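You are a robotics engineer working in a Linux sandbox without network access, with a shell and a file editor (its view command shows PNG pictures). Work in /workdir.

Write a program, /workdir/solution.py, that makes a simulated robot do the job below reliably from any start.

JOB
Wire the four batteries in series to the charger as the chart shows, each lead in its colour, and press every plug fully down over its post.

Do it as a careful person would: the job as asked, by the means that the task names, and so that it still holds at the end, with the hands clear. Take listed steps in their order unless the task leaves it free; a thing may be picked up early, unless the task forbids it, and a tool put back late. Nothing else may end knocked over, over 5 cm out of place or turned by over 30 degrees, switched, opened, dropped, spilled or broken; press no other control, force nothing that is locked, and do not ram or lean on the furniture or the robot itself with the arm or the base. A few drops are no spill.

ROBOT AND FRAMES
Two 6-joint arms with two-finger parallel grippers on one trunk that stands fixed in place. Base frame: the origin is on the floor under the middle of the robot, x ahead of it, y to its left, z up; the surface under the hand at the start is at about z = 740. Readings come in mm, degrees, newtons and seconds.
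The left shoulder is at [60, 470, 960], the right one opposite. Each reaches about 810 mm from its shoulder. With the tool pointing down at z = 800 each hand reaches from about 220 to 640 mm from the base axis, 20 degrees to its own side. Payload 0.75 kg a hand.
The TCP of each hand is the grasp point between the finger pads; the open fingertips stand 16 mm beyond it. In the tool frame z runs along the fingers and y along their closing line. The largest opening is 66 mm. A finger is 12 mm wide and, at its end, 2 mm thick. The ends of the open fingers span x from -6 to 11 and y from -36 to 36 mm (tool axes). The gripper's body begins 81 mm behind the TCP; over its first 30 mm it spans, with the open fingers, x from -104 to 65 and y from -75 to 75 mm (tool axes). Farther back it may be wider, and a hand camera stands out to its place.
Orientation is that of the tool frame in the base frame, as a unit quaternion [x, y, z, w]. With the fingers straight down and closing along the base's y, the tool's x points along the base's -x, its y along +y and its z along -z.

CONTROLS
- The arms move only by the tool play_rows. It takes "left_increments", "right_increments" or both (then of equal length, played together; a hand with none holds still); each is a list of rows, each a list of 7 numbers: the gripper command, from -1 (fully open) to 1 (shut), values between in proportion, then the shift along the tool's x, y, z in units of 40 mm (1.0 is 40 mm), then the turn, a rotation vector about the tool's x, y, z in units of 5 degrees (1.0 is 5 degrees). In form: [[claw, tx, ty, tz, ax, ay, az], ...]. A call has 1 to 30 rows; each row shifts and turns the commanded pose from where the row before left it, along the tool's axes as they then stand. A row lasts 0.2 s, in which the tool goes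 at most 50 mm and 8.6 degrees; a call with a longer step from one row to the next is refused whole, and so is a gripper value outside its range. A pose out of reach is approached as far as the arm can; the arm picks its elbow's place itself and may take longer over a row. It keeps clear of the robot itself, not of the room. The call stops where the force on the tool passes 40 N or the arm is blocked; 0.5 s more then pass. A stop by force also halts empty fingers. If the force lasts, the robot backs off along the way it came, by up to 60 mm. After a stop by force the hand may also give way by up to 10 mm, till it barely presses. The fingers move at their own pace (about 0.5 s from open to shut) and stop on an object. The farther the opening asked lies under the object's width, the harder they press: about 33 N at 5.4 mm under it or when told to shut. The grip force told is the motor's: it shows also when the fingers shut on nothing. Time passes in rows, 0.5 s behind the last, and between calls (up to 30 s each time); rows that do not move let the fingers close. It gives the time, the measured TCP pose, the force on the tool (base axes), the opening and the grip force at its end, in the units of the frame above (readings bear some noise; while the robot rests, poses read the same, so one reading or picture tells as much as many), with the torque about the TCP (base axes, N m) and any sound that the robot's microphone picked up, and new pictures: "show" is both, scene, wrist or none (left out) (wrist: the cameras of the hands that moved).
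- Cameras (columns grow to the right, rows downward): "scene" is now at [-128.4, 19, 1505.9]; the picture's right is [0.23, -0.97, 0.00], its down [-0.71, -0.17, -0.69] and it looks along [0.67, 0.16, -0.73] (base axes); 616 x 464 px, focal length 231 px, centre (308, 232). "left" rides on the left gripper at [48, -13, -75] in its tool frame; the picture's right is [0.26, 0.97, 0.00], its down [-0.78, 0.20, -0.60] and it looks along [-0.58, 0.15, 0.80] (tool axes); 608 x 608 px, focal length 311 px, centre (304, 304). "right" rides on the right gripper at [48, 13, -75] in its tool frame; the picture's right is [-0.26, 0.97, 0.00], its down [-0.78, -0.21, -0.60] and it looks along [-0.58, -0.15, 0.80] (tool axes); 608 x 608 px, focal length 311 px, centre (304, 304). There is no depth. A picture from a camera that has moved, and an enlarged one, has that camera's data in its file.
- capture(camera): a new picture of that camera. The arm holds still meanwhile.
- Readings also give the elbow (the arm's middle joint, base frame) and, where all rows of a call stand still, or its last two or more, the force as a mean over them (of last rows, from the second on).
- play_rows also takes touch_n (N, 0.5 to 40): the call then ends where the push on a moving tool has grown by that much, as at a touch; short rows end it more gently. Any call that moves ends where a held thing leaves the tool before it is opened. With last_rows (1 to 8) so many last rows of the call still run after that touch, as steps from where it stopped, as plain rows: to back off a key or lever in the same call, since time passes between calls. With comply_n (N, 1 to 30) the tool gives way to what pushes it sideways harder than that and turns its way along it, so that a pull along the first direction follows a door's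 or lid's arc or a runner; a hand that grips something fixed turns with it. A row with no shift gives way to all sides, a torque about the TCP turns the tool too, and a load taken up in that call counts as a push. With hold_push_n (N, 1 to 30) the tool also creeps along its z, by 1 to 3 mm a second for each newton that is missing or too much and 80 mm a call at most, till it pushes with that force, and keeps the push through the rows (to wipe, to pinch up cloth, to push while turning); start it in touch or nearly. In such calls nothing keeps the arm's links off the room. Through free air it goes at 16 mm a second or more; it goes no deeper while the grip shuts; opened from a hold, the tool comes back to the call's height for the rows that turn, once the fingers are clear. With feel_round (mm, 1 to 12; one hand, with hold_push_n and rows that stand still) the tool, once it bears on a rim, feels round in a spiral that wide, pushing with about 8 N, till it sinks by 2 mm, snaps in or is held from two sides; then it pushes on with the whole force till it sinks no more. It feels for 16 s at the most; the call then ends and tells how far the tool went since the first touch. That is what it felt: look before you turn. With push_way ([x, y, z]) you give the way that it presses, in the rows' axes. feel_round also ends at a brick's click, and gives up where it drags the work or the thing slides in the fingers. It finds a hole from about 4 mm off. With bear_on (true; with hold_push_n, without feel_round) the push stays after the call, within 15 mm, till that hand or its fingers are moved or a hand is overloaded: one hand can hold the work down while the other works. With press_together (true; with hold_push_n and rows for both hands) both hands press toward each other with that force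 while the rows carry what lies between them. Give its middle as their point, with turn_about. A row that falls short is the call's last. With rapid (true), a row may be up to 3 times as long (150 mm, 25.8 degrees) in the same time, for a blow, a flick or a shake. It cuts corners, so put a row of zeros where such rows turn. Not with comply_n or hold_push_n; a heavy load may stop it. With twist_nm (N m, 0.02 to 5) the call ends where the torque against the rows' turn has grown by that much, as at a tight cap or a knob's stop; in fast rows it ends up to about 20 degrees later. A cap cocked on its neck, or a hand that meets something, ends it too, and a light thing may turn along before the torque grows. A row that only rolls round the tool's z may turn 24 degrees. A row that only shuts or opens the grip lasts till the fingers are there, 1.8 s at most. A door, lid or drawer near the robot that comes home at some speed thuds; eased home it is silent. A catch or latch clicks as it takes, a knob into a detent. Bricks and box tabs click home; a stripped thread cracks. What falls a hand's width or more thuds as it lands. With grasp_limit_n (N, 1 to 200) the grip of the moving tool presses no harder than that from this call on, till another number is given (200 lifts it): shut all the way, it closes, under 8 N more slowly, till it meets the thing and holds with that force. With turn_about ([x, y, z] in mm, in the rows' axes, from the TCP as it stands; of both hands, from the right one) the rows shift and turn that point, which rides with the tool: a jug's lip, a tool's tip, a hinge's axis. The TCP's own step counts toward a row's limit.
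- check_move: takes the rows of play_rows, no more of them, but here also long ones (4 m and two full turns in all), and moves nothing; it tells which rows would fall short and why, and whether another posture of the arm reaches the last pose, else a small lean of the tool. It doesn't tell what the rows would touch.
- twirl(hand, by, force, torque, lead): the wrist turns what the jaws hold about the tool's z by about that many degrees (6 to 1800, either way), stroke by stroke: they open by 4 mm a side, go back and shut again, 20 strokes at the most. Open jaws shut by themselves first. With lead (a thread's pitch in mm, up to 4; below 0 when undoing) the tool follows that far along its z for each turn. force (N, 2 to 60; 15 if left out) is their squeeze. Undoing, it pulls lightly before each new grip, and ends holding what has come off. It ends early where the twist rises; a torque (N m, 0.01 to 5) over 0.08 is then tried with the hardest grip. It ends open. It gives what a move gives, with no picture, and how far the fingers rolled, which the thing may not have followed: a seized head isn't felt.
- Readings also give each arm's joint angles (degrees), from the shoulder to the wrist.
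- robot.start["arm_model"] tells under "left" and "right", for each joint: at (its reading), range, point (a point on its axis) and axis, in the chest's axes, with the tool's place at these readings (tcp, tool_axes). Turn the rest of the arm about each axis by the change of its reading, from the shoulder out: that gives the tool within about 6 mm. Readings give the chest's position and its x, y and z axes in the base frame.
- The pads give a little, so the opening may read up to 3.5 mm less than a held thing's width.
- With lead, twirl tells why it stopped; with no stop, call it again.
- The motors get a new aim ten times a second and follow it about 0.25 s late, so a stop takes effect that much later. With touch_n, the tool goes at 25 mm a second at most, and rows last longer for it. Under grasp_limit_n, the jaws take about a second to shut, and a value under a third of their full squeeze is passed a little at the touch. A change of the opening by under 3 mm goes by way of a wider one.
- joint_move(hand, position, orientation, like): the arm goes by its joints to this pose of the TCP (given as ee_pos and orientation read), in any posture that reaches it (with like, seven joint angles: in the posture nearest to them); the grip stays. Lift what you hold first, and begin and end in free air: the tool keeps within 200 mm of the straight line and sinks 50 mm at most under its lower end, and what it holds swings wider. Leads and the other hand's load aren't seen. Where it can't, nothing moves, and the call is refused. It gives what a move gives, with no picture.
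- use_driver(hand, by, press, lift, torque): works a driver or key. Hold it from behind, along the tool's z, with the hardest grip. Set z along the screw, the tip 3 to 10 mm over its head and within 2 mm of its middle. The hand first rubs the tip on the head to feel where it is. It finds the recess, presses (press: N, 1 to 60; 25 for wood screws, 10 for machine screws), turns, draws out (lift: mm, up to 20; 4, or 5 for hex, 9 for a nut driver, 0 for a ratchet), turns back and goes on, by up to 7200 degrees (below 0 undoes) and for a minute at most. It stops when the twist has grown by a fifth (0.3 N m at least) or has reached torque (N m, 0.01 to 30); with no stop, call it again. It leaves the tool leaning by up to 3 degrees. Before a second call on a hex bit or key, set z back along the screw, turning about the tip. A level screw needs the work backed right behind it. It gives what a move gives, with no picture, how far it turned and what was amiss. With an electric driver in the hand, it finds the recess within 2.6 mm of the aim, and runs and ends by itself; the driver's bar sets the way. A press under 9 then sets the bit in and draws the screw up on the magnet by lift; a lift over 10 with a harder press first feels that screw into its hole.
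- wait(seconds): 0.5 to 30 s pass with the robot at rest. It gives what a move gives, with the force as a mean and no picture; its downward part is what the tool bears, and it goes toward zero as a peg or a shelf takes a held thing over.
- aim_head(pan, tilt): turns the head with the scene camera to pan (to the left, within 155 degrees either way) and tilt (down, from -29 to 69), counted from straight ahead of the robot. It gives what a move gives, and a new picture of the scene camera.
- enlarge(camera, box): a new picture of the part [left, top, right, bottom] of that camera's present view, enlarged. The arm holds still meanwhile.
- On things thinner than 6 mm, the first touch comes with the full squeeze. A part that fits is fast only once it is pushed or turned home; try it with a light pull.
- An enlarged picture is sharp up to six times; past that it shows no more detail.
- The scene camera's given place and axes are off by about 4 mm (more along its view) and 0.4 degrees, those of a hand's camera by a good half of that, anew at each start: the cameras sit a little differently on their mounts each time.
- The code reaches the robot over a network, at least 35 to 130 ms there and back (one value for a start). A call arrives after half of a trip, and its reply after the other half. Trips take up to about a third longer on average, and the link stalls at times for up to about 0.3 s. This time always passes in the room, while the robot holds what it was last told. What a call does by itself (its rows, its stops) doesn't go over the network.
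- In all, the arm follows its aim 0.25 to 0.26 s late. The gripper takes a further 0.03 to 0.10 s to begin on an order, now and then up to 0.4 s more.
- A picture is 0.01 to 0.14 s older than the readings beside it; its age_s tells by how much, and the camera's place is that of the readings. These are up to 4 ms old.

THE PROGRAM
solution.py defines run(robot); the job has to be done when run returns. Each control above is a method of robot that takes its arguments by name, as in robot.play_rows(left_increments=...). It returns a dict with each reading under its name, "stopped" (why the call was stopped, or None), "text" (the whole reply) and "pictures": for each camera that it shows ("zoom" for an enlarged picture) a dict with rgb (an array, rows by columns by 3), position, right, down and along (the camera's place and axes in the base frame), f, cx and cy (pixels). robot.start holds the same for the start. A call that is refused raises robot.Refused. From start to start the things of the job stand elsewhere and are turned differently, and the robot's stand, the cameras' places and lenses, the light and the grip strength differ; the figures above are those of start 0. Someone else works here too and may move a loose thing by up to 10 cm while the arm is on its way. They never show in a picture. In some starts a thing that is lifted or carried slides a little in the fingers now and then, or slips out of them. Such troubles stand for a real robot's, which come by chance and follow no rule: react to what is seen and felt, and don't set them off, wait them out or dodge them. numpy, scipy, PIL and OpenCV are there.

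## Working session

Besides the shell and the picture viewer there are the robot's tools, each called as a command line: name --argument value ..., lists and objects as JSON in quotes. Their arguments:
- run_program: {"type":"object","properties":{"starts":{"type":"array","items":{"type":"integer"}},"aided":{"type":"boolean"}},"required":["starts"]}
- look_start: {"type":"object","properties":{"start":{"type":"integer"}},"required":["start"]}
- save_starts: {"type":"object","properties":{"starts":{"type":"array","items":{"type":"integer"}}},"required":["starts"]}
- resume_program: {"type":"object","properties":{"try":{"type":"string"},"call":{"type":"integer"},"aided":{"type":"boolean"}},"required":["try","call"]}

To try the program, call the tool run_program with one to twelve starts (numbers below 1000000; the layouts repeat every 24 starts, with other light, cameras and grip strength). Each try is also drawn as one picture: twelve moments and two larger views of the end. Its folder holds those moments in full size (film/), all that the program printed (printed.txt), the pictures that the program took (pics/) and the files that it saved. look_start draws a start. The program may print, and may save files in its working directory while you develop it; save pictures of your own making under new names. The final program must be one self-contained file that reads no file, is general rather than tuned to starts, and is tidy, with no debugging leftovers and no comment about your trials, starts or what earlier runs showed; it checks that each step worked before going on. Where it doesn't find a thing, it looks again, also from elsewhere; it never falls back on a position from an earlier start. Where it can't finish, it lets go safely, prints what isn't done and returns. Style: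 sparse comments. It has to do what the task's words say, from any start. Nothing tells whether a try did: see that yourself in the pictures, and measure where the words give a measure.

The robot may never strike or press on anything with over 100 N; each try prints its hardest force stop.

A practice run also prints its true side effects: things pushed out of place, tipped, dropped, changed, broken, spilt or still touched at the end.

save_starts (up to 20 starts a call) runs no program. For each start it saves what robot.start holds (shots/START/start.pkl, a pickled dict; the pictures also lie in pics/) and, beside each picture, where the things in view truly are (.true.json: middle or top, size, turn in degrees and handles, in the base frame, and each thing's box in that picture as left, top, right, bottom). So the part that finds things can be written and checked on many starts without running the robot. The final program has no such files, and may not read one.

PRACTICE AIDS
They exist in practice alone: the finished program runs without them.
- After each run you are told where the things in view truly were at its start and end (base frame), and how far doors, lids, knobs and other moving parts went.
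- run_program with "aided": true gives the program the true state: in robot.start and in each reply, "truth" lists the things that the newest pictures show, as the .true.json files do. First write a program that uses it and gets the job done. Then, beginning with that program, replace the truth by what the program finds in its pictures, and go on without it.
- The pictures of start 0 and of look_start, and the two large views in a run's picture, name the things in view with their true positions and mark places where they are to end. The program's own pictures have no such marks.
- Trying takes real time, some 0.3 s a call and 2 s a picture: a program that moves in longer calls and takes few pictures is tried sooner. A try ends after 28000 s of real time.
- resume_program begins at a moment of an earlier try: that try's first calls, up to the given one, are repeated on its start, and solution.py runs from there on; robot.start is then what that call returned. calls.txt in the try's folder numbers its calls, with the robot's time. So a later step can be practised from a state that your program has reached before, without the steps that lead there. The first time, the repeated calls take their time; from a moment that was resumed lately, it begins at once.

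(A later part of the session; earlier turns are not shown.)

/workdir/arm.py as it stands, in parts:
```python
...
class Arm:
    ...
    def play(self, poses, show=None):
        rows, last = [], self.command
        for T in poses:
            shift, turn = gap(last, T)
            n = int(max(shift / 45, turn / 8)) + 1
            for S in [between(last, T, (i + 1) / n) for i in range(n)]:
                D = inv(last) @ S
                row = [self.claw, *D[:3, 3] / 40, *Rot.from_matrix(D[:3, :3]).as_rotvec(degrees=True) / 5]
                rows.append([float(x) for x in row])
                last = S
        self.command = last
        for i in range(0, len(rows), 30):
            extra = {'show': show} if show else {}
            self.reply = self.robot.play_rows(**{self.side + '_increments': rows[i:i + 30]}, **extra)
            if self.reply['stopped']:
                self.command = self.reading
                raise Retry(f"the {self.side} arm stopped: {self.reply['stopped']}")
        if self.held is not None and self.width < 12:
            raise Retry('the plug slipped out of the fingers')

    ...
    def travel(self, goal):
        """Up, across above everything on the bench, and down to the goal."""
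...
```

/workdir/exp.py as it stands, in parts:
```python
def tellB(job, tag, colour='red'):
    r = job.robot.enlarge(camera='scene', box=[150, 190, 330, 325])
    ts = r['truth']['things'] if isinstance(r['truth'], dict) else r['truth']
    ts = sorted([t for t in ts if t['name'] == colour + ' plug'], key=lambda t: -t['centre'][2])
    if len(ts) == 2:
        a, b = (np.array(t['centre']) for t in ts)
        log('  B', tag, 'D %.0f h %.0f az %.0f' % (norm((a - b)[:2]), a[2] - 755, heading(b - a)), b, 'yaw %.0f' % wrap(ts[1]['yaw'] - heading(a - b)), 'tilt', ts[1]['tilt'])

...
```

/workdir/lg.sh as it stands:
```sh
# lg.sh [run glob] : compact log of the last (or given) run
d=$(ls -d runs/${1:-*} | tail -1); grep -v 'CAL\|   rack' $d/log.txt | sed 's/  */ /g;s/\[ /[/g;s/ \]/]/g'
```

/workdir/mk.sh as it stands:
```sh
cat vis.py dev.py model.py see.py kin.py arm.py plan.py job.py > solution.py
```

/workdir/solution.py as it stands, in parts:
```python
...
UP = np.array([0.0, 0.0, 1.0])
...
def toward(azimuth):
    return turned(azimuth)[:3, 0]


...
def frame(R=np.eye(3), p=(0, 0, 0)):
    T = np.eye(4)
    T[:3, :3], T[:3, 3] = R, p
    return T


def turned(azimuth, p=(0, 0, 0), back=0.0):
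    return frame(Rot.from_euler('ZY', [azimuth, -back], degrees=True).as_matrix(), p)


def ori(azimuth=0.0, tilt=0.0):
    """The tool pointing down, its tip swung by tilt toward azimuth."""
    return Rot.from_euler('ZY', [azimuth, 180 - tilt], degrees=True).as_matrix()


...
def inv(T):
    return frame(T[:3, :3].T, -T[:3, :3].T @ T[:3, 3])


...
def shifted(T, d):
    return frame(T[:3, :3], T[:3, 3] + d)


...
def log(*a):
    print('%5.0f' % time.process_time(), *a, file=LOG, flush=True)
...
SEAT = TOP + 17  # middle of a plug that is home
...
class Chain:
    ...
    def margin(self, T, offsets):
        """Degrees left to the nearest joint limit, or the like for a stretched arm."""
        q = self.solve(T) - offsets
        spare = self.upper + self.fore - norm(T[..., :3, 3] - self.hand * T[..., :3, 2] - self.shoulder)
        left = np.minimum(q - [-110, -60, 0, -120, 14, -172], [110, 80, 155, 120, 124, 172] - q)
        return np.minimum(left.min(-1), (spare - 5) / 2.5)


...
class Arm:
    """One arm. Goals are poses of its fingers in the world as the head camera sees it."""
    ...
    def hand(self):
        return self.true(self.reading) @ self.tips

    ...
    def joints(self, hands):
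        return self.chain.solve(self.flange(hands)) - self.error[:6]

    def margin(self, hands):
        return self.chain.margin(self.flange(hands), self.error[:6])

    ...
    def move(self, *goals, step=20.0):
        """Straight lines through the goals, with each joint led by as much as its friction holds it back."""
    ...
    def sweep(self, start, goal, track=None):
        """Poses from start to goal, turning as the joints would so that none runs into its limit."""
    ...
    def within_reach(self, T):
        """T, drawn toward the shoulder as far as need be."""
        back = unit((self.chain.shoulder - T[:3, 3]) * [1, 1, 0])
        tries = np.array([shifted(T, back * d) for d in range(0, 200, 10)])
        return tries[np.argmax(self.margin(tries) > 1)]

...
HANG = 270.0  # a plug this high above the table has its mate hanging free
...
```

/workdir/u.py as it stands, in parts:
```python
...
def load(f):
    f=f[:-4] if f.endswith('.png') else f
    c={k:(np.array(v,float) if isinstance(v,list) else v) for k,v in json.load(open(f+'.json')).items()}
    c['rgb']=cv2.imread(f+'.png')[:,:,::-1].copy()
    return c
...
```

```bash
cd /workdir; grep CAL $(ls -d runs/* | tail -1)/log.txt; sh lg.sh | tail -n +4
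```

```text
    2    CAL left [-53.  33.  57.   0.  90. -53.] [ 0.8 10.9 -2.2  3.7 -2.5 -1.9] 4 [0. 0. 0. 0. 0. 0. 0. 0. 0. 0. 0. 0.]
    2    CAL right [50. 18. 64. -0. 99. 50.] [-10.1  10.9  -0.8   3.7   3.3   0.2] 2 [0. 0. 0. 0. 0. 0. 0. 0. 0. 0. 0. 0.]
 7 PLAN left red p[443.4 375.6 755.5] tilt 3 boot -89/-1 -> charger + boot 100 cost 0.0 grip az 180 tilt 30 [-27. 49. 89. 29. 59. -142.]
 7 inspect 0.76 p[442.4 378.2 752.3] tilt 1 boot -95/1 off [-1.1 2.5 -3.2]
 7 near 28 78/93 p[443.4 375.6 755.2] tilt 1 boot -92/1 miss [-3.8 2.1 -27.9]
 7 near 0 81/104 p[443.4 375.6 755.2] tilt 1 boot -93/1 miss [2.9 1.2 -1.4]
 7 near 0 82/110 p[443.4 375.6 755.2] tilt 1 boot -95/1 miss [-0.9 -1.8 -1.7]
 7 width 21.1
 7 held [3.5 -0.1 10.1] [-24.3 -0.7 -51.9] 60/74
 7 cycle 115 V1
 7 B (20, 30) D 166 h 121 az 118 [354. 413. 761.] yaw -19 tilt 51
 8 B (0, 31) D 169 h 124 az 117 [365. 400. 761.] yaw -1 tilt 39
 8 B (0, 18.5) D 167 h 113 az 117 [368. 396. 760.] yaw -1 tilt 26
 8 B (0, 0) D 159 h 94 az 116 [373. 389. 755.] yaw -2 tilt 0
 8 cycle 115 V2
 8 B (25, 22) D 169 h 117 az 122 [344. 415. 758.] yaw -21 tilt 77
 8 B (12, 21) D 168 h 116 az 121 [352. 401. 761.] yaw -6 tilt 32
 8 B (0, 18) D 175 h 112 az 120 [356. 400. 760.] yaw -1 tilt 26
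 8 B (0, 0) D 167 h 95 az 119 [361. 393. 755.] yaw 3 tilt 0
 8 cycle 115 V3
 8 B (120, 30) D 121 h 122 az 123 [327. 459. 754.] yaw -86 tilt 90
 8 B (25, 22) D 171 h 115 az 122 [341. 415. 753.] yaw -4 tilt 90
 8 B (0, 18) D 172 h 112 az 121 [353. 395. 753.] yaw -4 tilt 90
 8 B (0, 0) D 170 h 95 az 121 [354. 393. 752.] yaw -4 tilt 90
 8 cycle 115 V4
 8 B (100, 0) D 108 h 93 az 124 [340. 427. 753.] yaw -90 tilt 90
 8 B (50, -5) D 158 h 90 az 121 [342. 428. 754.] yaw -82 tilt 90
 8 B (20, 20) D 171 h 114 az 123 [342. 410. 753.] yaw -9 tilt 90
 8 B (0, 18) D 172 h 112 az 122 [353. 394. 753.] yaw -11 tilt 90
 8 B (0, 0) D 169 h 95 az 122 [354. 391. 752.] yaw -11 tilt 90
 8 cycle 95 V1
 8 B (20, 30) D 166 h 124 az 97 [423. 433. 761.] yaw -12 tilt 42
 8 B (0, 31) D 168 h 125 az 98 [421. 414. 761.] yaw -7 tilt 45
 8 B (0, 18.5) D 166 h 113 az 104 [404. 409. 753.] yaw -20 tilt 90
 8 B (0, 0) D 162 h 94 az 105 [403. 405. 752.] yaw -21 tilt 90
 8 cycle 95 V2
 8 B (25, 22) D 163 h 115 az 102 [409. 434. 755.] yaw -56 tilt 90
 8 B (12, 21) D 165 h 114 az 103 [405. 421. 753.] yaw -24 tilt 90
 8 B (0, 18) D 171 h 112 az 103 [406. 415. 753.] yaw -9 tilt 90
 8 B (0, 0) D 169 h 93 az 103 [406. 411. 752.] yaw -9 tilt 90
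 8 cycle 95 V3
 8 B (120, 30) D 140 h 123 az 101 [406. 505. 755.] yaw -84 tilt 90
 8 B (25, 22) D 173 h 118 az 98 [421. 443. 761.] yaw -4 tilt 30
 8 B (0, 18) D 175 h 114 az 97 [424. 421. 760.] yaw -3 tilt 27
 8 B (0, 0) D 164 h 93 az 97 [425. 411. 755.] yaw -7 tilt 0
 8 cycle 95 V4
 9 B (100, 0) D 103 h 95 az 109 [403. 444. 753.] yaw -89 tilt 90
 9 B (50, -5) D 153 h 89 az 104 [404. 444. 753.] yaw -78 tilt 90
 9 B (20, 20) D 169 h 112 az 104 [400. 432. 753.] yaw -19 tilt 90
 9 B (0, 18) D 171 h 113 az 103 [405. 414. 753.] yaw -10 tilt 90
 9 B (0, 0) D 168 h 95 az 104 [405. 410. 752.] yaw -11 tilt 90
```

```bash
cd /workdir && python3 - <<'E'
s=open('exp.py').read()
a=s.index("    V1 = ")
s=s[:a]+'''    tail = [(0, 24, 0), (0, 0, 0)]
    P = {'P1': [(185, 110, 25), (110, 72, 25), (45, 42, -40), (20, 30, 0)],
         'P2': [(185, 110, 0), (85, 62, 40), (45, 42, -40), (20, 30, 0)],
         'P3': [(185, 110, -25), (110, 72, -25), (45, 42, 40), (20, 30, 0)],
         'P4': [(185, 110, 0), (35, 36, 0), (28, 33, 40), (20, 30, -40), (12, 28, 0)]}
    for az, name, V in [(az, n, V) for az in (110, 95) for n, V in P.items()]:
        way = toward(az); goal = turned(az, post)
        H = lambda d, h, r: arm.within_reach(frame(goal[:3, :3] @ Rot.from_euler('x', r, degrees=True).as_matrix(), post + way * d + UP * h) @ inv(arm.held))
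        top = H(V[0][0], HANG - SEAT, V[0][2])
        mid = arm.within_reach(shifted(arm.hand, UP * (top[2, 3] - arm.hand[2, 3])))
        arm.move(mid, *arm.sweep(mid, top), step=25)
        log('cycle', az, name, [int(arm.margin(H(*p))) for p in V])
        arm.move(*[H(*p) for p in V[:-1]], step=14); tellB(job, V[-2])
        arm.move(H(*V[-1]), *[H(*p) for p in tail], step=8); tellB(job, 'seat')
'''
open('exp.py','w').write(s)
E
sh mk.sh; cat exp.py >> solution.py
```

```text
(no output)
```

run_program --starts '[26,29,43]' --aided true

```text
start 26: the program ran to its end; ended at 200 s after 79 calls; force stops 0; side effects: string red lead a is still touched; picture: runs/019_start26/film.png
truly, at the start (base frame, mm): red lead middle [447.0, 259.0, 746.0]; red plug middle [448.0, 365.0, 755.0], turned -93.0 degrees; red plug middle [437.0, 154.0, 755.0], turned 87.0 degrees; yellow lead middle [318.0, 140.0, 746.0]; yellow plug middle [334.0, 244.0, 755.0], turned -96.0 degrees; yellow plug middle [310.0, 35.0, 755.0], turned 84.0 degrees; yellow lead middle [419.0, 45.0, 746.0]; yellow plug middle [392.0, 147.0, 755.0], turned -77.0 degrees; yellow plug middle [438.0, -59.0, 755.0], turned 103.0 degrees; yellow lead middle [370.0, -77.0, 746.0]; yellow plug middle [376.0, 28.0, 755.0], turned -91.0 degrees; yellow plug middle [374.0, -183.0, 755.0], turned 89.0 degrees; black lead middle [449.0, -339.0, 746.0]; black plug middle [384.0, -256.0, 755.0], turned -55.0 degrees; black plug middle [506.0, -428.0, 755.0], turned 125.0 degrees
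truly, at the end (base frame, mm): red lead middle [383.0, 240.0, 1121.0]; red plug middle [376.0, 207.0, 1174.0], turned 85.0 degrees; red plug middle [387.0, 241.0, 1015.0], turned 128.0 degrees; yellow lead middle [318.0, 140.0, 746.0]; yellow plug middle [334.0, 244.0, 755.0], turned -96.0 degrees; yellow plug middle [310.0, 35.0, 755.0], turned 84.0 degrees; yellow lead middle [419.0, 45.0, 746.0]; yellow plug middle [392.0, 147.0, 755.0], turned -77.0 degrees; yellow plug middle [438.0, -59.0, 755.0], turned 103.0 degrees; yellow lead middle [370.0, -77.0, 746.0]; yellow plug middle [376.0, 28.0, 755.0], turned -91.0 degrees; yellow plug middle [374.0, -183.0, 755.0], turned 89.0 degrees; black lead middle [449.0, -339.0, 746.0]; black plug middle [384.0, -256.0, 755.0], turned -55.0 degrees; black plug middle [506.0, -428.0, 755.0], turned 125.0 degrees

start 29: the program crashed; ended at 101 s after 69 calls; force stops 1, the hardest at 40 N; side effects: string red lead b is still touched; picture: runs/019_start29/film.png
truly, at the start (base frame, mm): red lead middle [447.0, 306.0, 746.0]; red plug middle [472.0, 408.0, 755.0], turned -107.0 degrees; red plug middle [411.0, 206.0, 755.0], turned 73.0 degrees; yellow lead middle [358.0, 156.0, 746.0]; yellow plug middle [339.0, 259.0, 755.0], turned -77.0 degrees; yellow plug middle [386.0, 54.0, 755.0], turned 103.0 degrees; yellow lead middle [409.0, 33.0, 746.0]; yellow plug middle [382.0, 135.0, 755.0], turned -78.0 degrees; yellow plug middle [428.0, -71.0, 755.0], turned 103.0 degrees; yellow lead middle [358.0, -176.0, 746.0]; yellow plug middle [384.0, -73.0, 755.0], turned -102.0 degrees; yellow plug middle [342.0, -280.0, 755.0], turned 79.0 degrees; black lead middle [331.0, -266.0,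 745.0]; black plug middle [322.0, -161.0, 755.0], turned -89.0 degrees; black plug middle [330.0, -371.0, 755.0], turned 93.0 degrees
truly, at the end (base frame, mm): red lead middle [413.0, 173.0, 791.0]; red plug middle [376.0, 262.0, 752.0], turned -76.0 degrees; red plug middle [435.0, 83.0, 797.0], turned 129.0 degrees; yellow lead middle [361.0, 155.0, 746.0]; yellow plug middle [339.0, 259.0, 755.0], turned -76.0 degrees; yellow plug middle [387.0, 52.0, 755.0], turned 102.0 degrees; yellow lead middle [409.0, 33.0, 746.0]; yellow plug middle [382.0, 135.0, 755.0], turned -78.0 degrees; yellow plug middle [428.0, -71.0, 755.0], turned 103.0 degrees; yellow lead middle [358.0, -176.0, 746.0]; yellow plug middle [384.0, -73.0, 755.0], turned -102.0 degrees; yellow plug middle [342.0, -280.0, 755.0], turned 79.0 degrees; black lead middle [331.0, -266.0, 745.0]; black plug middle [322.0, -161.0, 755.0], turned -89.0 degrees; black plug middle [330.0, -371.0, 755.0], turned 93.0 degrees
Traceback (most recent call last):
  File "solution.py", line 1385, in run
    arm.move(H(*V[-1]), *[H(*p) for p in tail], step=8); tellB(job, 'seat')
    ~~~~~~~~^^^^^^^^^^^^^^^^^^^^^^^^^^^^^^^^^^^^^^^^^^^
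  File "solution.py", line 739, in move
    self.play(poses + poses[-1:])
    ~~~~~~~~~^^^^^^^^^^^^^^^^^^^^
  File "solution.py", line 713, in play
    raise Retry(f"the {self.side} arm stopped: {self.reply['stopped']}")
<run_path>.Retry: the left arm stopped: stopped in row 6 (left hand): the force on the tool passed its limit at 40 N (the readings are from after the stop); the commanded pose is now the measured one

start 43: the program ran to its end; ended at 150 s after 74 calls; force stops 0; side effects: string red lead a is still touched; picture: runs/019_start43/film.png
truly, at the start (base frame, mm): red lead middle [352.0, 197.0, 745.0]; red plug middle [367.0, 301.0, 755.0], turned -101.0 degrees; red plug middle [328.0, 94.0, 755.0], turned 80.0 degrees; yellow lead middle [336.0, 108.0, 745.0]; yellow plug middle [365.0, 209.0, 756.0], turned -103.0 degrees; yellow plug middle [317.0, 4.0, 755.0], turned 78.0 degrees; yellow lead middle [417.0, 6.0, 746.0]; yellow plug middle [405.0, 111.0, 755.0], turned -86.0 degrees; yellow plug middle [420.0, -100.0, 755.0], turned 94.0 degrees; yellow lead middle [425.0, -254.0, 746.0]; yellow plug middle [366.0, -166.0, 755.0], turned -53.0 degrees; yellow plug middle [492.0, -335.0, 755.0], turned 127.0 degrees; black lead middle [444.0, -336.0, 746.0]; black plug middle [426.0, -232.0, 755.0], turned -82.0 degrees; black plug middle [454.0, -441.0, 755.0], turned 98.0 degrees
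truly, at the end (base frame, mm): red lead middle [459.0, 421.0, 961.0]; red plug middle [454.0, 368.0, 1031.0], turned 59.0 degrees; red plug middle [453.0, 452.0, 860.0], turned -51.0 degrees; yellow lead middle [343.0, 113.0, 750.0]; yellow plug middle [378.0, 213.0, 751.0], turned -106.0 degrees; yellow plug middle [333.0, 8.0, 751.0], turned 81.0 degrees; yellow lead middle [417.0, 6.0, 746.0]; yellow plug middle [405.0, 111.0, 755.0], turned -86.0 degrees; yellow plug middle [420.0, -100.0, 755.0], turned 94.0 degrees; yellow lead middle [425.0, -254.0, 746.0]; yellow plug middle [366.0, -166.0, 755.0], turned -53.0 degrees; yellow plug middle [492.0, -335.0, 755.0], turned 127.0 degrees; black lead middle [444.0, -336.0, 746.0]; black plug middle [426.0, -232.0, 755.0], turned -82.0 degrees; black plug middle [454.0, -441.0, 755.0], turned 98.0 degrees
```

```bash
cd /workdir; for d in runs/019*; do grep -A2 cycle $d/log.txt | cut -c7- | sed 's/  */ /g;s/\[[0-9. ]*\.\]//' | paste - - -; done
```

```text
cycle 110 P1 [40, 49, 1, 24]	 B (45, 42, -40) D 104 h 144 az 112  yaw -85 tilt 90	 B seat D 102 h 140 az 111  yaw -83 tilt 90
cycle 110 P2 [43, 38, 1, 24]	 B (45, 42, -40) D 51 h 261 az 89  yaw -143 tilt 97	 B seat D 39 h 206 az 96  yaw -175 tilt 100
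cycle 110 P3 [18, 3, 40, 24]	 B (45, 42, 40) D 48 h 259 az 105  yaw 149 tilt 97	 B seat D 57 h 183 az 98  yaw 165 tilt 94
cycle 110 P4 [43, 25, 38, 2, 24]	 B (20, 30, -40) D 45 h 300 az 76  yaw -151 tilt 99	 B seat D 48 h 239 az 89  yaw -166 tilt 98
cycle 95 P1 [29, 39, -30, 33]	 B (45, 42, -40) D 52 h 353 az 67  yaw -98 tilt 102	 B seat D 25 h 350 az 83  yaw -149 tilt 104
cycle 95 P2 [54, 26, -30, 33]	 B (45, 42, -40) D 33 h 428 az 70  yaw -170 tilt 99	 B seat D 35 h 369 az 80  yaw -141 tilt 101
cycle 95 P3 [28, 14, 30, 33]	 B (45, 42, 40) D 28 h 444 az 122  yaw 165 tilt 100	 B seat D 38 h 402 az 105  yaw 164 tilt 96
cycle 95 P4 [54, 34, 31, -57, 32]	 B (20, 30, -40) D 29 h 452 az 36  yaw -101 tilt 107	 B seat D 36 h 419 az 71  yaw -121 tilt 103
cycle 110 P1 [35, 45, -5, 29]	 B (45, 42, -40) D 142 h 143 az 99  yaw 27 tilt 83	 B seat D 143 h 141 az 98  yaw 32 tilt 84
cycle 110 P2 [45, 34, -5, 29]	 B (45, 42, -40) D 141 h 145 az 100  yaw 18 tilt 79	 B seat D 142 h 144 az 100  yaw 20 tilt 80
cycle 110 P3 [25, 9, 38, 29]	 B (45, 42, 40) D 50 h 265 az 103  yaw -129 tilt 98	 B seat D 38 h 237 az 90  yaw -126 tilt 103
cycle 110 P4 [45, 30, 36, 1, 28]	 B (20, 30, -40) D 47 h 225 az 99  yaw -131 tilt 99	 B seat D 55 h 219 az 98  yaw -113 tilt 97
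cycle 95 P1 [25, 34, -5, 38]	 B (45, 42, -40) D 52 h 224 az 72  yaw -95 tilt 101	 B seat D 57 h 230 az 81  yaw -101 tilt 97
cycle 95 P2 [49, 22, -5, 38]	 B (45, 42, -40) D 69 h 157 az 81  yaw 143 tilt 90	 B seat D 98 h 163 az 101  yaw -2 tilt 83
cycle 95 P3 [35, 20, 26, 38]	 B (45, 42, 40) D 177 h 69 az 99  yaw -39 tilt 90	
cycle 110 P1 [37, 47, -1, 26]	 B (45, 42, -40) D 129 h 139 az 122  yaw -83 tilt 90	 B seat D 129 h 137 az 121  yaw -82 tilt 90
cycle 110 P2 [43, 36, -1, 26]	 B (45, 42, -40) D 130 h 140 az 122  yaw -82 tilt 90	 B seat D 130 h 139 az 121  yaw -81 tilt 90
cycle 110 P3 [23, 6, 40, 26]	 B (45, 42, 40) D 66 h 262 az 111  yaw 114 tilt 90	 B seat D 49 h 202 az 78  yaw -111 tilt 102
cycle 110 P4 [43, 27, 40, 1, 26]	 B (20, 30, -40) D 46 h 305 az 86  yaw -137 tilt 99	 B seat D 45 h 282 az 95  yaw -154 tilt 98
cycle 95 P1 [27, 36, -5, 35]	 B (45, 42, -40) D 55 h 309 az 68  yaw -109 tilt 101	 B seat D 62 h 309 az 73  yaw -96 tilt 99
cycle 95 P2 [51, 24, -5, 35]	 B (45, 42, -40) D 53 h 337 az 8  yaw -146 tilt 98	 B seat D 56 h 225 az 60  yaw 180 tilt 94
cycle 95 P3 [33, 18, 28, 35]	 B (45, 42, 40) D 40 h 538 az 25  yaw -177 tilt 101	 B seat D 52 h 222 az 82  yaw 132 tilt 95
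cycle 95 P4 [51, 36, 30, -31, 34]	 B (20, 30, -40) D 71 h 413 az 79  yaw 67 tilt 88	 B seat D 85 h 276 az 93  yaw 39 tilt 83
```

```bash
cd /workdir && python3 - <<'E'
import pickle,numpy as np
st=pickle.load(open('shots/0/start.pkl','rb'))
m=st['arm_model']['left']
print(m['range'],m['at'])
print(st.keys())
E
head -40 runs/019_start26/calls.txt | tail -22; ls runs/019_start26
```

```text
[[-175.0, 175.0], [-104.0, 70.0], [0.0, 0.0], [2.0, 178.0], [-175.0, 175.0], [-105.0, 126.0], [-175.0, 175.0]] [52.3, 18.15, 0.01, 67.74, 0.12, 94.99, 52.12]
dict_keys(['stopped', 'text', 'clock', 'left_ee_pos', 'left_orientation', 'left_ft_force', 'left_wrist_torque', 'left_width', 'left_grasp_force', 'left_joint angles', 'left_elbow', 'right_ee_pos', 'right_orientation', 'right_ft_force', 'right_wrist_torque', 'right_width', 'right_grasp_force', 'right_joint angles', 'right_elbow', 'chest position', 'chest axes', 'head pan, tilt', 'pictures', 'arm_model'])
19 42.6 s play_rows
20 46.4 s play_rows
21 51.5 s play_rows
22 51.5 s enlarge
23 52.3 s play_rows
24 52.4 s enlarge
25 56.9 s play_rows
26 58.5 s play_rows
27 59.2 s play_rows
28 59.3 s enlarge
29 60.1 s play_rows
30 66.1 s play_rows
31 66.2 s enlarge
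32 68.0 s play_rows
33 69.0 s play_rows
34 70.7 s play_rows
35 70.8 s enlarge
36 72.1 s play_rows
37 78.2 s play_rows
38 78.3 s enlarge
39 80.5 s play_rows
40 81.5 s play_rows
calls.txt
film
film.png
log.txt
pics
printed.txt
solution.py
```

```bash
cd /workdir && python3 - <<'E'
exec(open('solution.py').read().split('def tellB')[0])
import pickle
class R: start=pickle.load(open('shots/2/start.pkl','rb'))
arm=Arm(R,'left')
g=frame(ori(180,30),(0,0,3));post=np.array([440.,250,850])
for az in (110,95):
  for d,h,r in ((110,72,25),(70,55,-10),(45,42,-40),(20,30,0)):
    T=frame(turned(az)[:3,:3]@Rot.from_euler('x',r,degrees=True).as_matrix(),post+toward(az)*d+UP*h)@g
    print(az,r,arm.joints(T),arm.margin(T))
print(R.start['text'][:600])
E
```

```text
110 25 [  0.2  23.9  97.5 -38.   74.9  79. ] 49.050279485107396
110 -10 [-13.9  11.7 115.  -36.8  33.6  86.3] 19.580905327644075
110 -40 [-29.2  12.1 128.1 147.2  10.  -93.2] -27.18869651938749
110 0 [-17.8  23.  104.7 -38.4  39.5  79.6] 25.463862508640062
95 25 [ -0.8  33.3  82.9 -32.4  86.3  86.1] 37.71304846569058
95 -10 [ -9.4  17.6 107.1 -39.3  44.9 104.2] 30.927793886735053
95 -40 [ -19.    13.9  125.6 -116.    14.8 -171.9] 0.06013047260390181
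95 0 [-15.5  27.1  98.4 -37.8  49.8  93.3] 35.830041202095785
clock: 0.0
left_ee_pos: [326.1, 135.5, 1023.0]
left_orientation: [0.001, 1.0, 0.005, -0.004]
left_ft_force: [-0.2, 0.1, 1.4]
left_wrist_torque: [0.07, 0.01, -0.01]
left_width: 66.1
left_grasp_force: 0.1
left_joint angles: [51.5, 14.1, 0.0, 78.6, 0.1, 88.2, 51.3]
left_elbow: [143.2, 365.4, 1236.5]
right_ee_pos: [328.0, -129.7, 992.3]
right_orientation: [-0.003, 1.0, -0.007, -0.004]
right_ft_force: [0.1, 0.3, -0.6]
right_wrist_torque: [-0.01, -0.01, -0.01]
right_width: 66.0
right_grasp_force: 0.0
right_joint angles: [51.8, 15.8, 0.0, 82.0, -0.1, 83.2, 51.5]
right_elbow: [146.0, -360.1, 1233.9]
c
```

```bash
cd /workdir && python3 - <<'E'
s=open('exp.py').read()
a=s.index("    P = {");b=s.index("    for az, name")
s=s[:a]+'''    P = {'Q1': [(185, 110, -20), (130, 82, -15), (50, 44, 45), (30, 34, 45), (20, 30, 0)],
         'Q2': [(185, 110, -20), (130, 82, -15), (50, 44, 30), (30, 34, 30), (20, 30, 0)],
         'Q3': [(185, 110, 0), (130, 82, 0), (50, 44, 45), (30, 34, 45), (20, 30, 0)]}
'''+s[b:]
s=s.replace("for az in (110, 95)","for az in (105, 90)")
s+='''
    arm.travel(frame(ori(-20, 10), (560, 200, 1050)))
    for rows in ([[1, -1, 0, 0, 0, 0, 0]] * 8, [[1, 0, 0, 0, 0, 0, 0]] * 2, [[1, 1, 0, 0, 0, 0, 0]] * 4):
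        r = robot.play_rows(left_increments=rows)
        log('REACH', r['stopped'], r['text'][:330].replace('\\n', ' | '), [k for k in r if k not in robot.start])
'''
open('exp.py','w').write(s)
s=open('arm.py').read()
s=s.replace("""            if self.reply['stopped']:
""","""            if not self.reply['text'].startswith('clock') or 'short' in self.reply['text']: log('TEXT', self.reply['text'].split('clock')[0][:200], self.reply['text'].split('tilt:')[-1][:200])
            if self.reply['stopped']:
""")
open('arm.py','w').write(s)
E
sh mk.sh; cat exp.py >> solution.py
```

```text
(no output)
```

run_program --starts '[26,29]' --aided true

```text
start 26: the program ran to its end; ended at 125 s after 53 calls; force stops 0; side effects: string red lead a is still touched; picture: runs/020_start26/film.png
truly, at the start (base frame, mm): red lead middle [447.0, 259.0, 746.0]; red plug middle [448.0, 365.0, 755.0], turned -93.0 degrees; red plug middle [437.0, 154.0, 755.0], turned 87.0 degrees; yellow lead middle [318.0, 140.0, 746.0]; yellow plug middle [334.0, 244.0, 755.0], turned -96.0 degrees; yellow plug middle [310.0, 35.0, 755.0], turned 84.0 degrees; yellow lead middle [419.0, 45.0, 746.0]; yellow plug middle [392.0, 147.0, 755.0], turned -77.0 degrees; yellow plug middle [438.0, -59.0, 755.0], turned 103.0 degrees; yellow lead middle [370.0, -77.0, 746.0]; yellow plug middle [376.0, 28.0, 755.0], turned -91.0 degrees; yellow plug middle [374.0, -183.0, 755.0], turned 89.0 degrees; black lead middle [449.0, -339.0, 746.0]; black plug middle [384.0, -256.0, 755.0], turned -55.0 degrees; black plug middle [506.0, -428.0, 755.0], turned 125.0 degrees
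truly, at the end (base frame, mm): red lead middle [369.0, 261.0, 951.0]; red plug middle [419.0, 245.0, 1020.0], turned 165.0 degrees; red plug middle [355.0, 274.0, 847.0], turned -152.0 degrees; yellow lead middle [318.0, 140.0, 746.0]; yellow plug middle [334.0, 244.0, 755.0], turned -96.0 degrees; yellow plug middle [310.0, 35.0, 755.0], turned 84.0 degrees; yellow lead middle [419.0, 45.0, 746.0]; yellow plug middle [392.0, 147.0, 755.0], turned -77.0 degrees; yellow plug middle [438.0, -59.0, 755.0], turned 103.0 degrees; yellow lead middle [370.0, -77.0, 746.0]; yellow plug middle [376.0, 28.0, 755.0], turned -91.0 degrees; yellow plug middle [374.0, -183.0, 755.0], turned 89.0 degrees; black lead middle [449.0, -339.0, 746.0]; black plug middle [384.0, -256.0, 755.0], turned -55.0 degrees; black plug middle [506.0, -428.0, 755.0], turned 125.0 degrees

start 29: the program ran to its end; ended at 129 s after 55 calls; force stops 0; side effects: string red lead a is still touched; picture: runs/020_start29/film.png
truly, at the start (base frame, mm): red lead middle [447.0, 306.0, 746.0]; red plug middle [472.0, 408.0, 755.0], turned -107.0 degrees; red plug middle [411.0, 206.0, 755.0], turned 73.0 degrees; yellow lead middle [358.0, 156.0, 746.0]; yellow plug middle [339.0, 259.0, 755.0], turned -77.0 degrees; yellow plug middle [386.0, 54.0, 755.0], turned 103.0 degrees; yellow lead middle [409.0, 33.0, 746.0]; yellow plug middle [382.0, 135.0, 755.0], turned -78.0 degrees; yellow plug middle [428.0, -71.0, 755.0], turned 103.0 degrees; yellow lead middle [358.0, -176.0, 746.0]; yellow plug middle [384.0, -73.0, 755.0], turned -102.0 degrees; yellow plug middle [342.0, -280.0, 755.0], turned 79.0 degrees; black lead middle [331.0, -266.0, 745.0]; black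 plug middle [322.0, -161.0, 755.0], turned -89.0 degrees; black plug middle [330.0, -371.0, 755.0], turned 93.0 degrees
truly, at the end (base frame, mm): red lead middle [353.0, 264.0, 941.0]; red plug middle [408.0, 257.0, 1006.0], turned 166.0 degrees; red plug middle [331.0, 263.0, 838.0], turned 90.0 degrees; yellow lead middle [358.0, 156.0, 746.0]; yellow plug middle [339.0, 259.0, 755.0], turned -77.0 degrees; yellow plug middle [386.0, 54.0, 755.0], turned 103.0 degrees; yellow lead middle [409.0, 33.0, 746.0]; yellow plug middle [382.0, 135.0, 755.0], turned -78.0 degrees; yellow plug middle [428.0, -71.0, 755.0], turned 103.0 degrees; yellow lead middle [358.0, -176.0, 746.0]; yellow plug middle [384.0, -73.0, 755.0], turned -102.0 degrees; yellow plug middle [342.0, -280.0, 755.0], turned 79.0 degrees; black lead middle [331.0, -266.0, 745.0]; black plug middle [322.0, -161.0, 755.0], turned -89.0 degrees; black plug middle [330.0, -371.0, 755.0], turned 93.0 degrees
```

```bash
cd /workdir; for d in runs/020*; do grep -v TEXT $d/log.txt | grep -A2 cycle | cut -c7- | sed 's/  */ /g;s/\[[0-9. ]*\.\]//' | paste - - -; done; grep -h REACH runs/020_start26/log.txt; grep -h TEXT runs/020*/log.txt | cut -c7- | sort | uniq -c | sort -rn | head -8
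```

```text
cycle 105 Q1 [31, 27, 29, 31, 31]	 B (30, 34, 45) D 158 h 126 az 108  yaw -27 tilt 64	 B seat D 166 h 95 az 106  yaw 2 tilt 0
cycle 105 Q2 [31, 27, 42, 40, 31]	 B (30, 34, 30) D 111 h 127 az 108  yaw -74 tilt 90	 B seat D 144 h 96 az 109  yaw -77 tilt 90
cycle 105 Q3 [50, 44, 29, 31, 31]	 B (30, 34, 45) D 156 h 127 az 106  yaw -28 tilt 64	 B seat D 166 h 96 az 105  yaw -2 tilt 1
cycle 90 Q1 [41, 37, 17, 19, 40]	 B (30, 34, 45) D 155 h 127 az 97  yaw -36 tilt 71	 B seat D 174 h 97 az 101  yaw -22 tilt 90
cycle 90 Q2 [41, 37, 32, 33, 40]	 B (30, 34, 30) D 144 h 126 az 90  yaw -71 tilt 90	 B seat D 165 h 97 az 95  yaw -38 tilt 90
cycle 90 Q3 [47, 54, 17, 19, 40]	 B (30, 34, 45) D 162 h 128 az 93  yaw -8 tilt 46	 B seat D 167 h 97 az 93  yaw -2 tilt 2
cycle 105 Q1 [34, 29, 29, 30, 32]	 B (30, 34, 45) D 160 h 125 az 105  yaw -25 tilt 60	 B seat D 167 h 95 az 102  yaw -0 tilt 0
cycle 105 Q2 [34, 29, 42, 40, 32]	 B (30, 34, 30) D 120 h 125 az 106  yaw -74 tilt 90	 B seat D 152 h 93 az 108  yaw -76 tilt 90
cycle 105 Q3 [50, 46, 29, 30, 32]	 B (30, 34, 45) D 160 h 124 az 107  yaw -27 tilt 62	 B seat D 168 h 97 az 105  yaw -2 tilt 1
cycle 90 Q1 [44, 39, 16, 18, 42]	 B (30, 34, 45) D 141 h 123 az 97  yaw -70 tilt 90	 B seat D 162 h 96 az 100  yaw -49 tilt 90
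cycle 90 Q2 [44, 39, 31, 33, 42]	 B (30, 34, 30) D 128 h 124 az 93  yaw -76 tilt 90	 B seat D 160 h 94 az 93  yaw -76 tilt 90
cycle 90 Q3 [46, 54, 16, 18, 42]	 B (30, 34, 45) D 164 h 124 az 93  yaw -7 tilt 46	 B seat D 168 h 94 az 92  yaw 4 tilt 0
    7 REACH None clock: 122.4 | left_ee_pos: [561.6, 195.3, 1048.1] | left_orientation: [0.167, 0.981, -0.049, 0.083] | left_ft_force: [-8.1, 4.5, -3.1] | left_wrist_torque: [-0.18, -0.24, 0.0] | left_width: 20.8 | left_grasp_force: 22.9 | left_joint angles: [27.9, 47.9, 0.0, 17.0, 2.4, 104.3, 9.3] | left_elbow: [294.4, 348.0, 1116.2] | left hand out of reach, ap ['left hand out of reach, approached as far as the arm can', "left joints allow a turn about the tool's z of"]
    7 REACH None clock: 123.4 | left_ee_pos: [561.9, 195.1, 1049.7] | left_orientation: [0.168, 0.981, -0.05, 0.086] | left_ft_force: [-7.1, 3.6, -2.9] | left_mean force: [-7.96, 4.29, -2.92] | left_wrist_torque: [-0.19, -0.21, -0.04] | left_width: 20.8 | left_grasp_force: 23.1 | left_joint angles: [27.9, 48.0, 0.0, 16.6, 2.4, 104.3, 9.3] | left_elbow: [294.4, 34 ['left_mean force', 'right_mean force', "left joints allow a turn about the tool's z of"]
    7 REACH None clock: 125.0 | left_ee_pos: [415.4, 245.4, 1017.5] | left_orientation: [0.167, 0.981, -0.049, 0.084] | left_ft_force: [7.5, -5.3, 1.9] | left_wrist_torque: [0.03, 0.18, -0.04] | left_width: 20.8 | left_grasp_force: 23.2 | left_joint angles: [31.5, 4.9, 0.0, 92.8, 1.7, 71.3, 11.7] | left_elbow: [133.8, 425.9, 1253.6] | right_ee_pos: [383.7, -558.2 ["left joints allow a turn about the tool's z of"]
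      1 TEXT   [0.0, 50.1]
```

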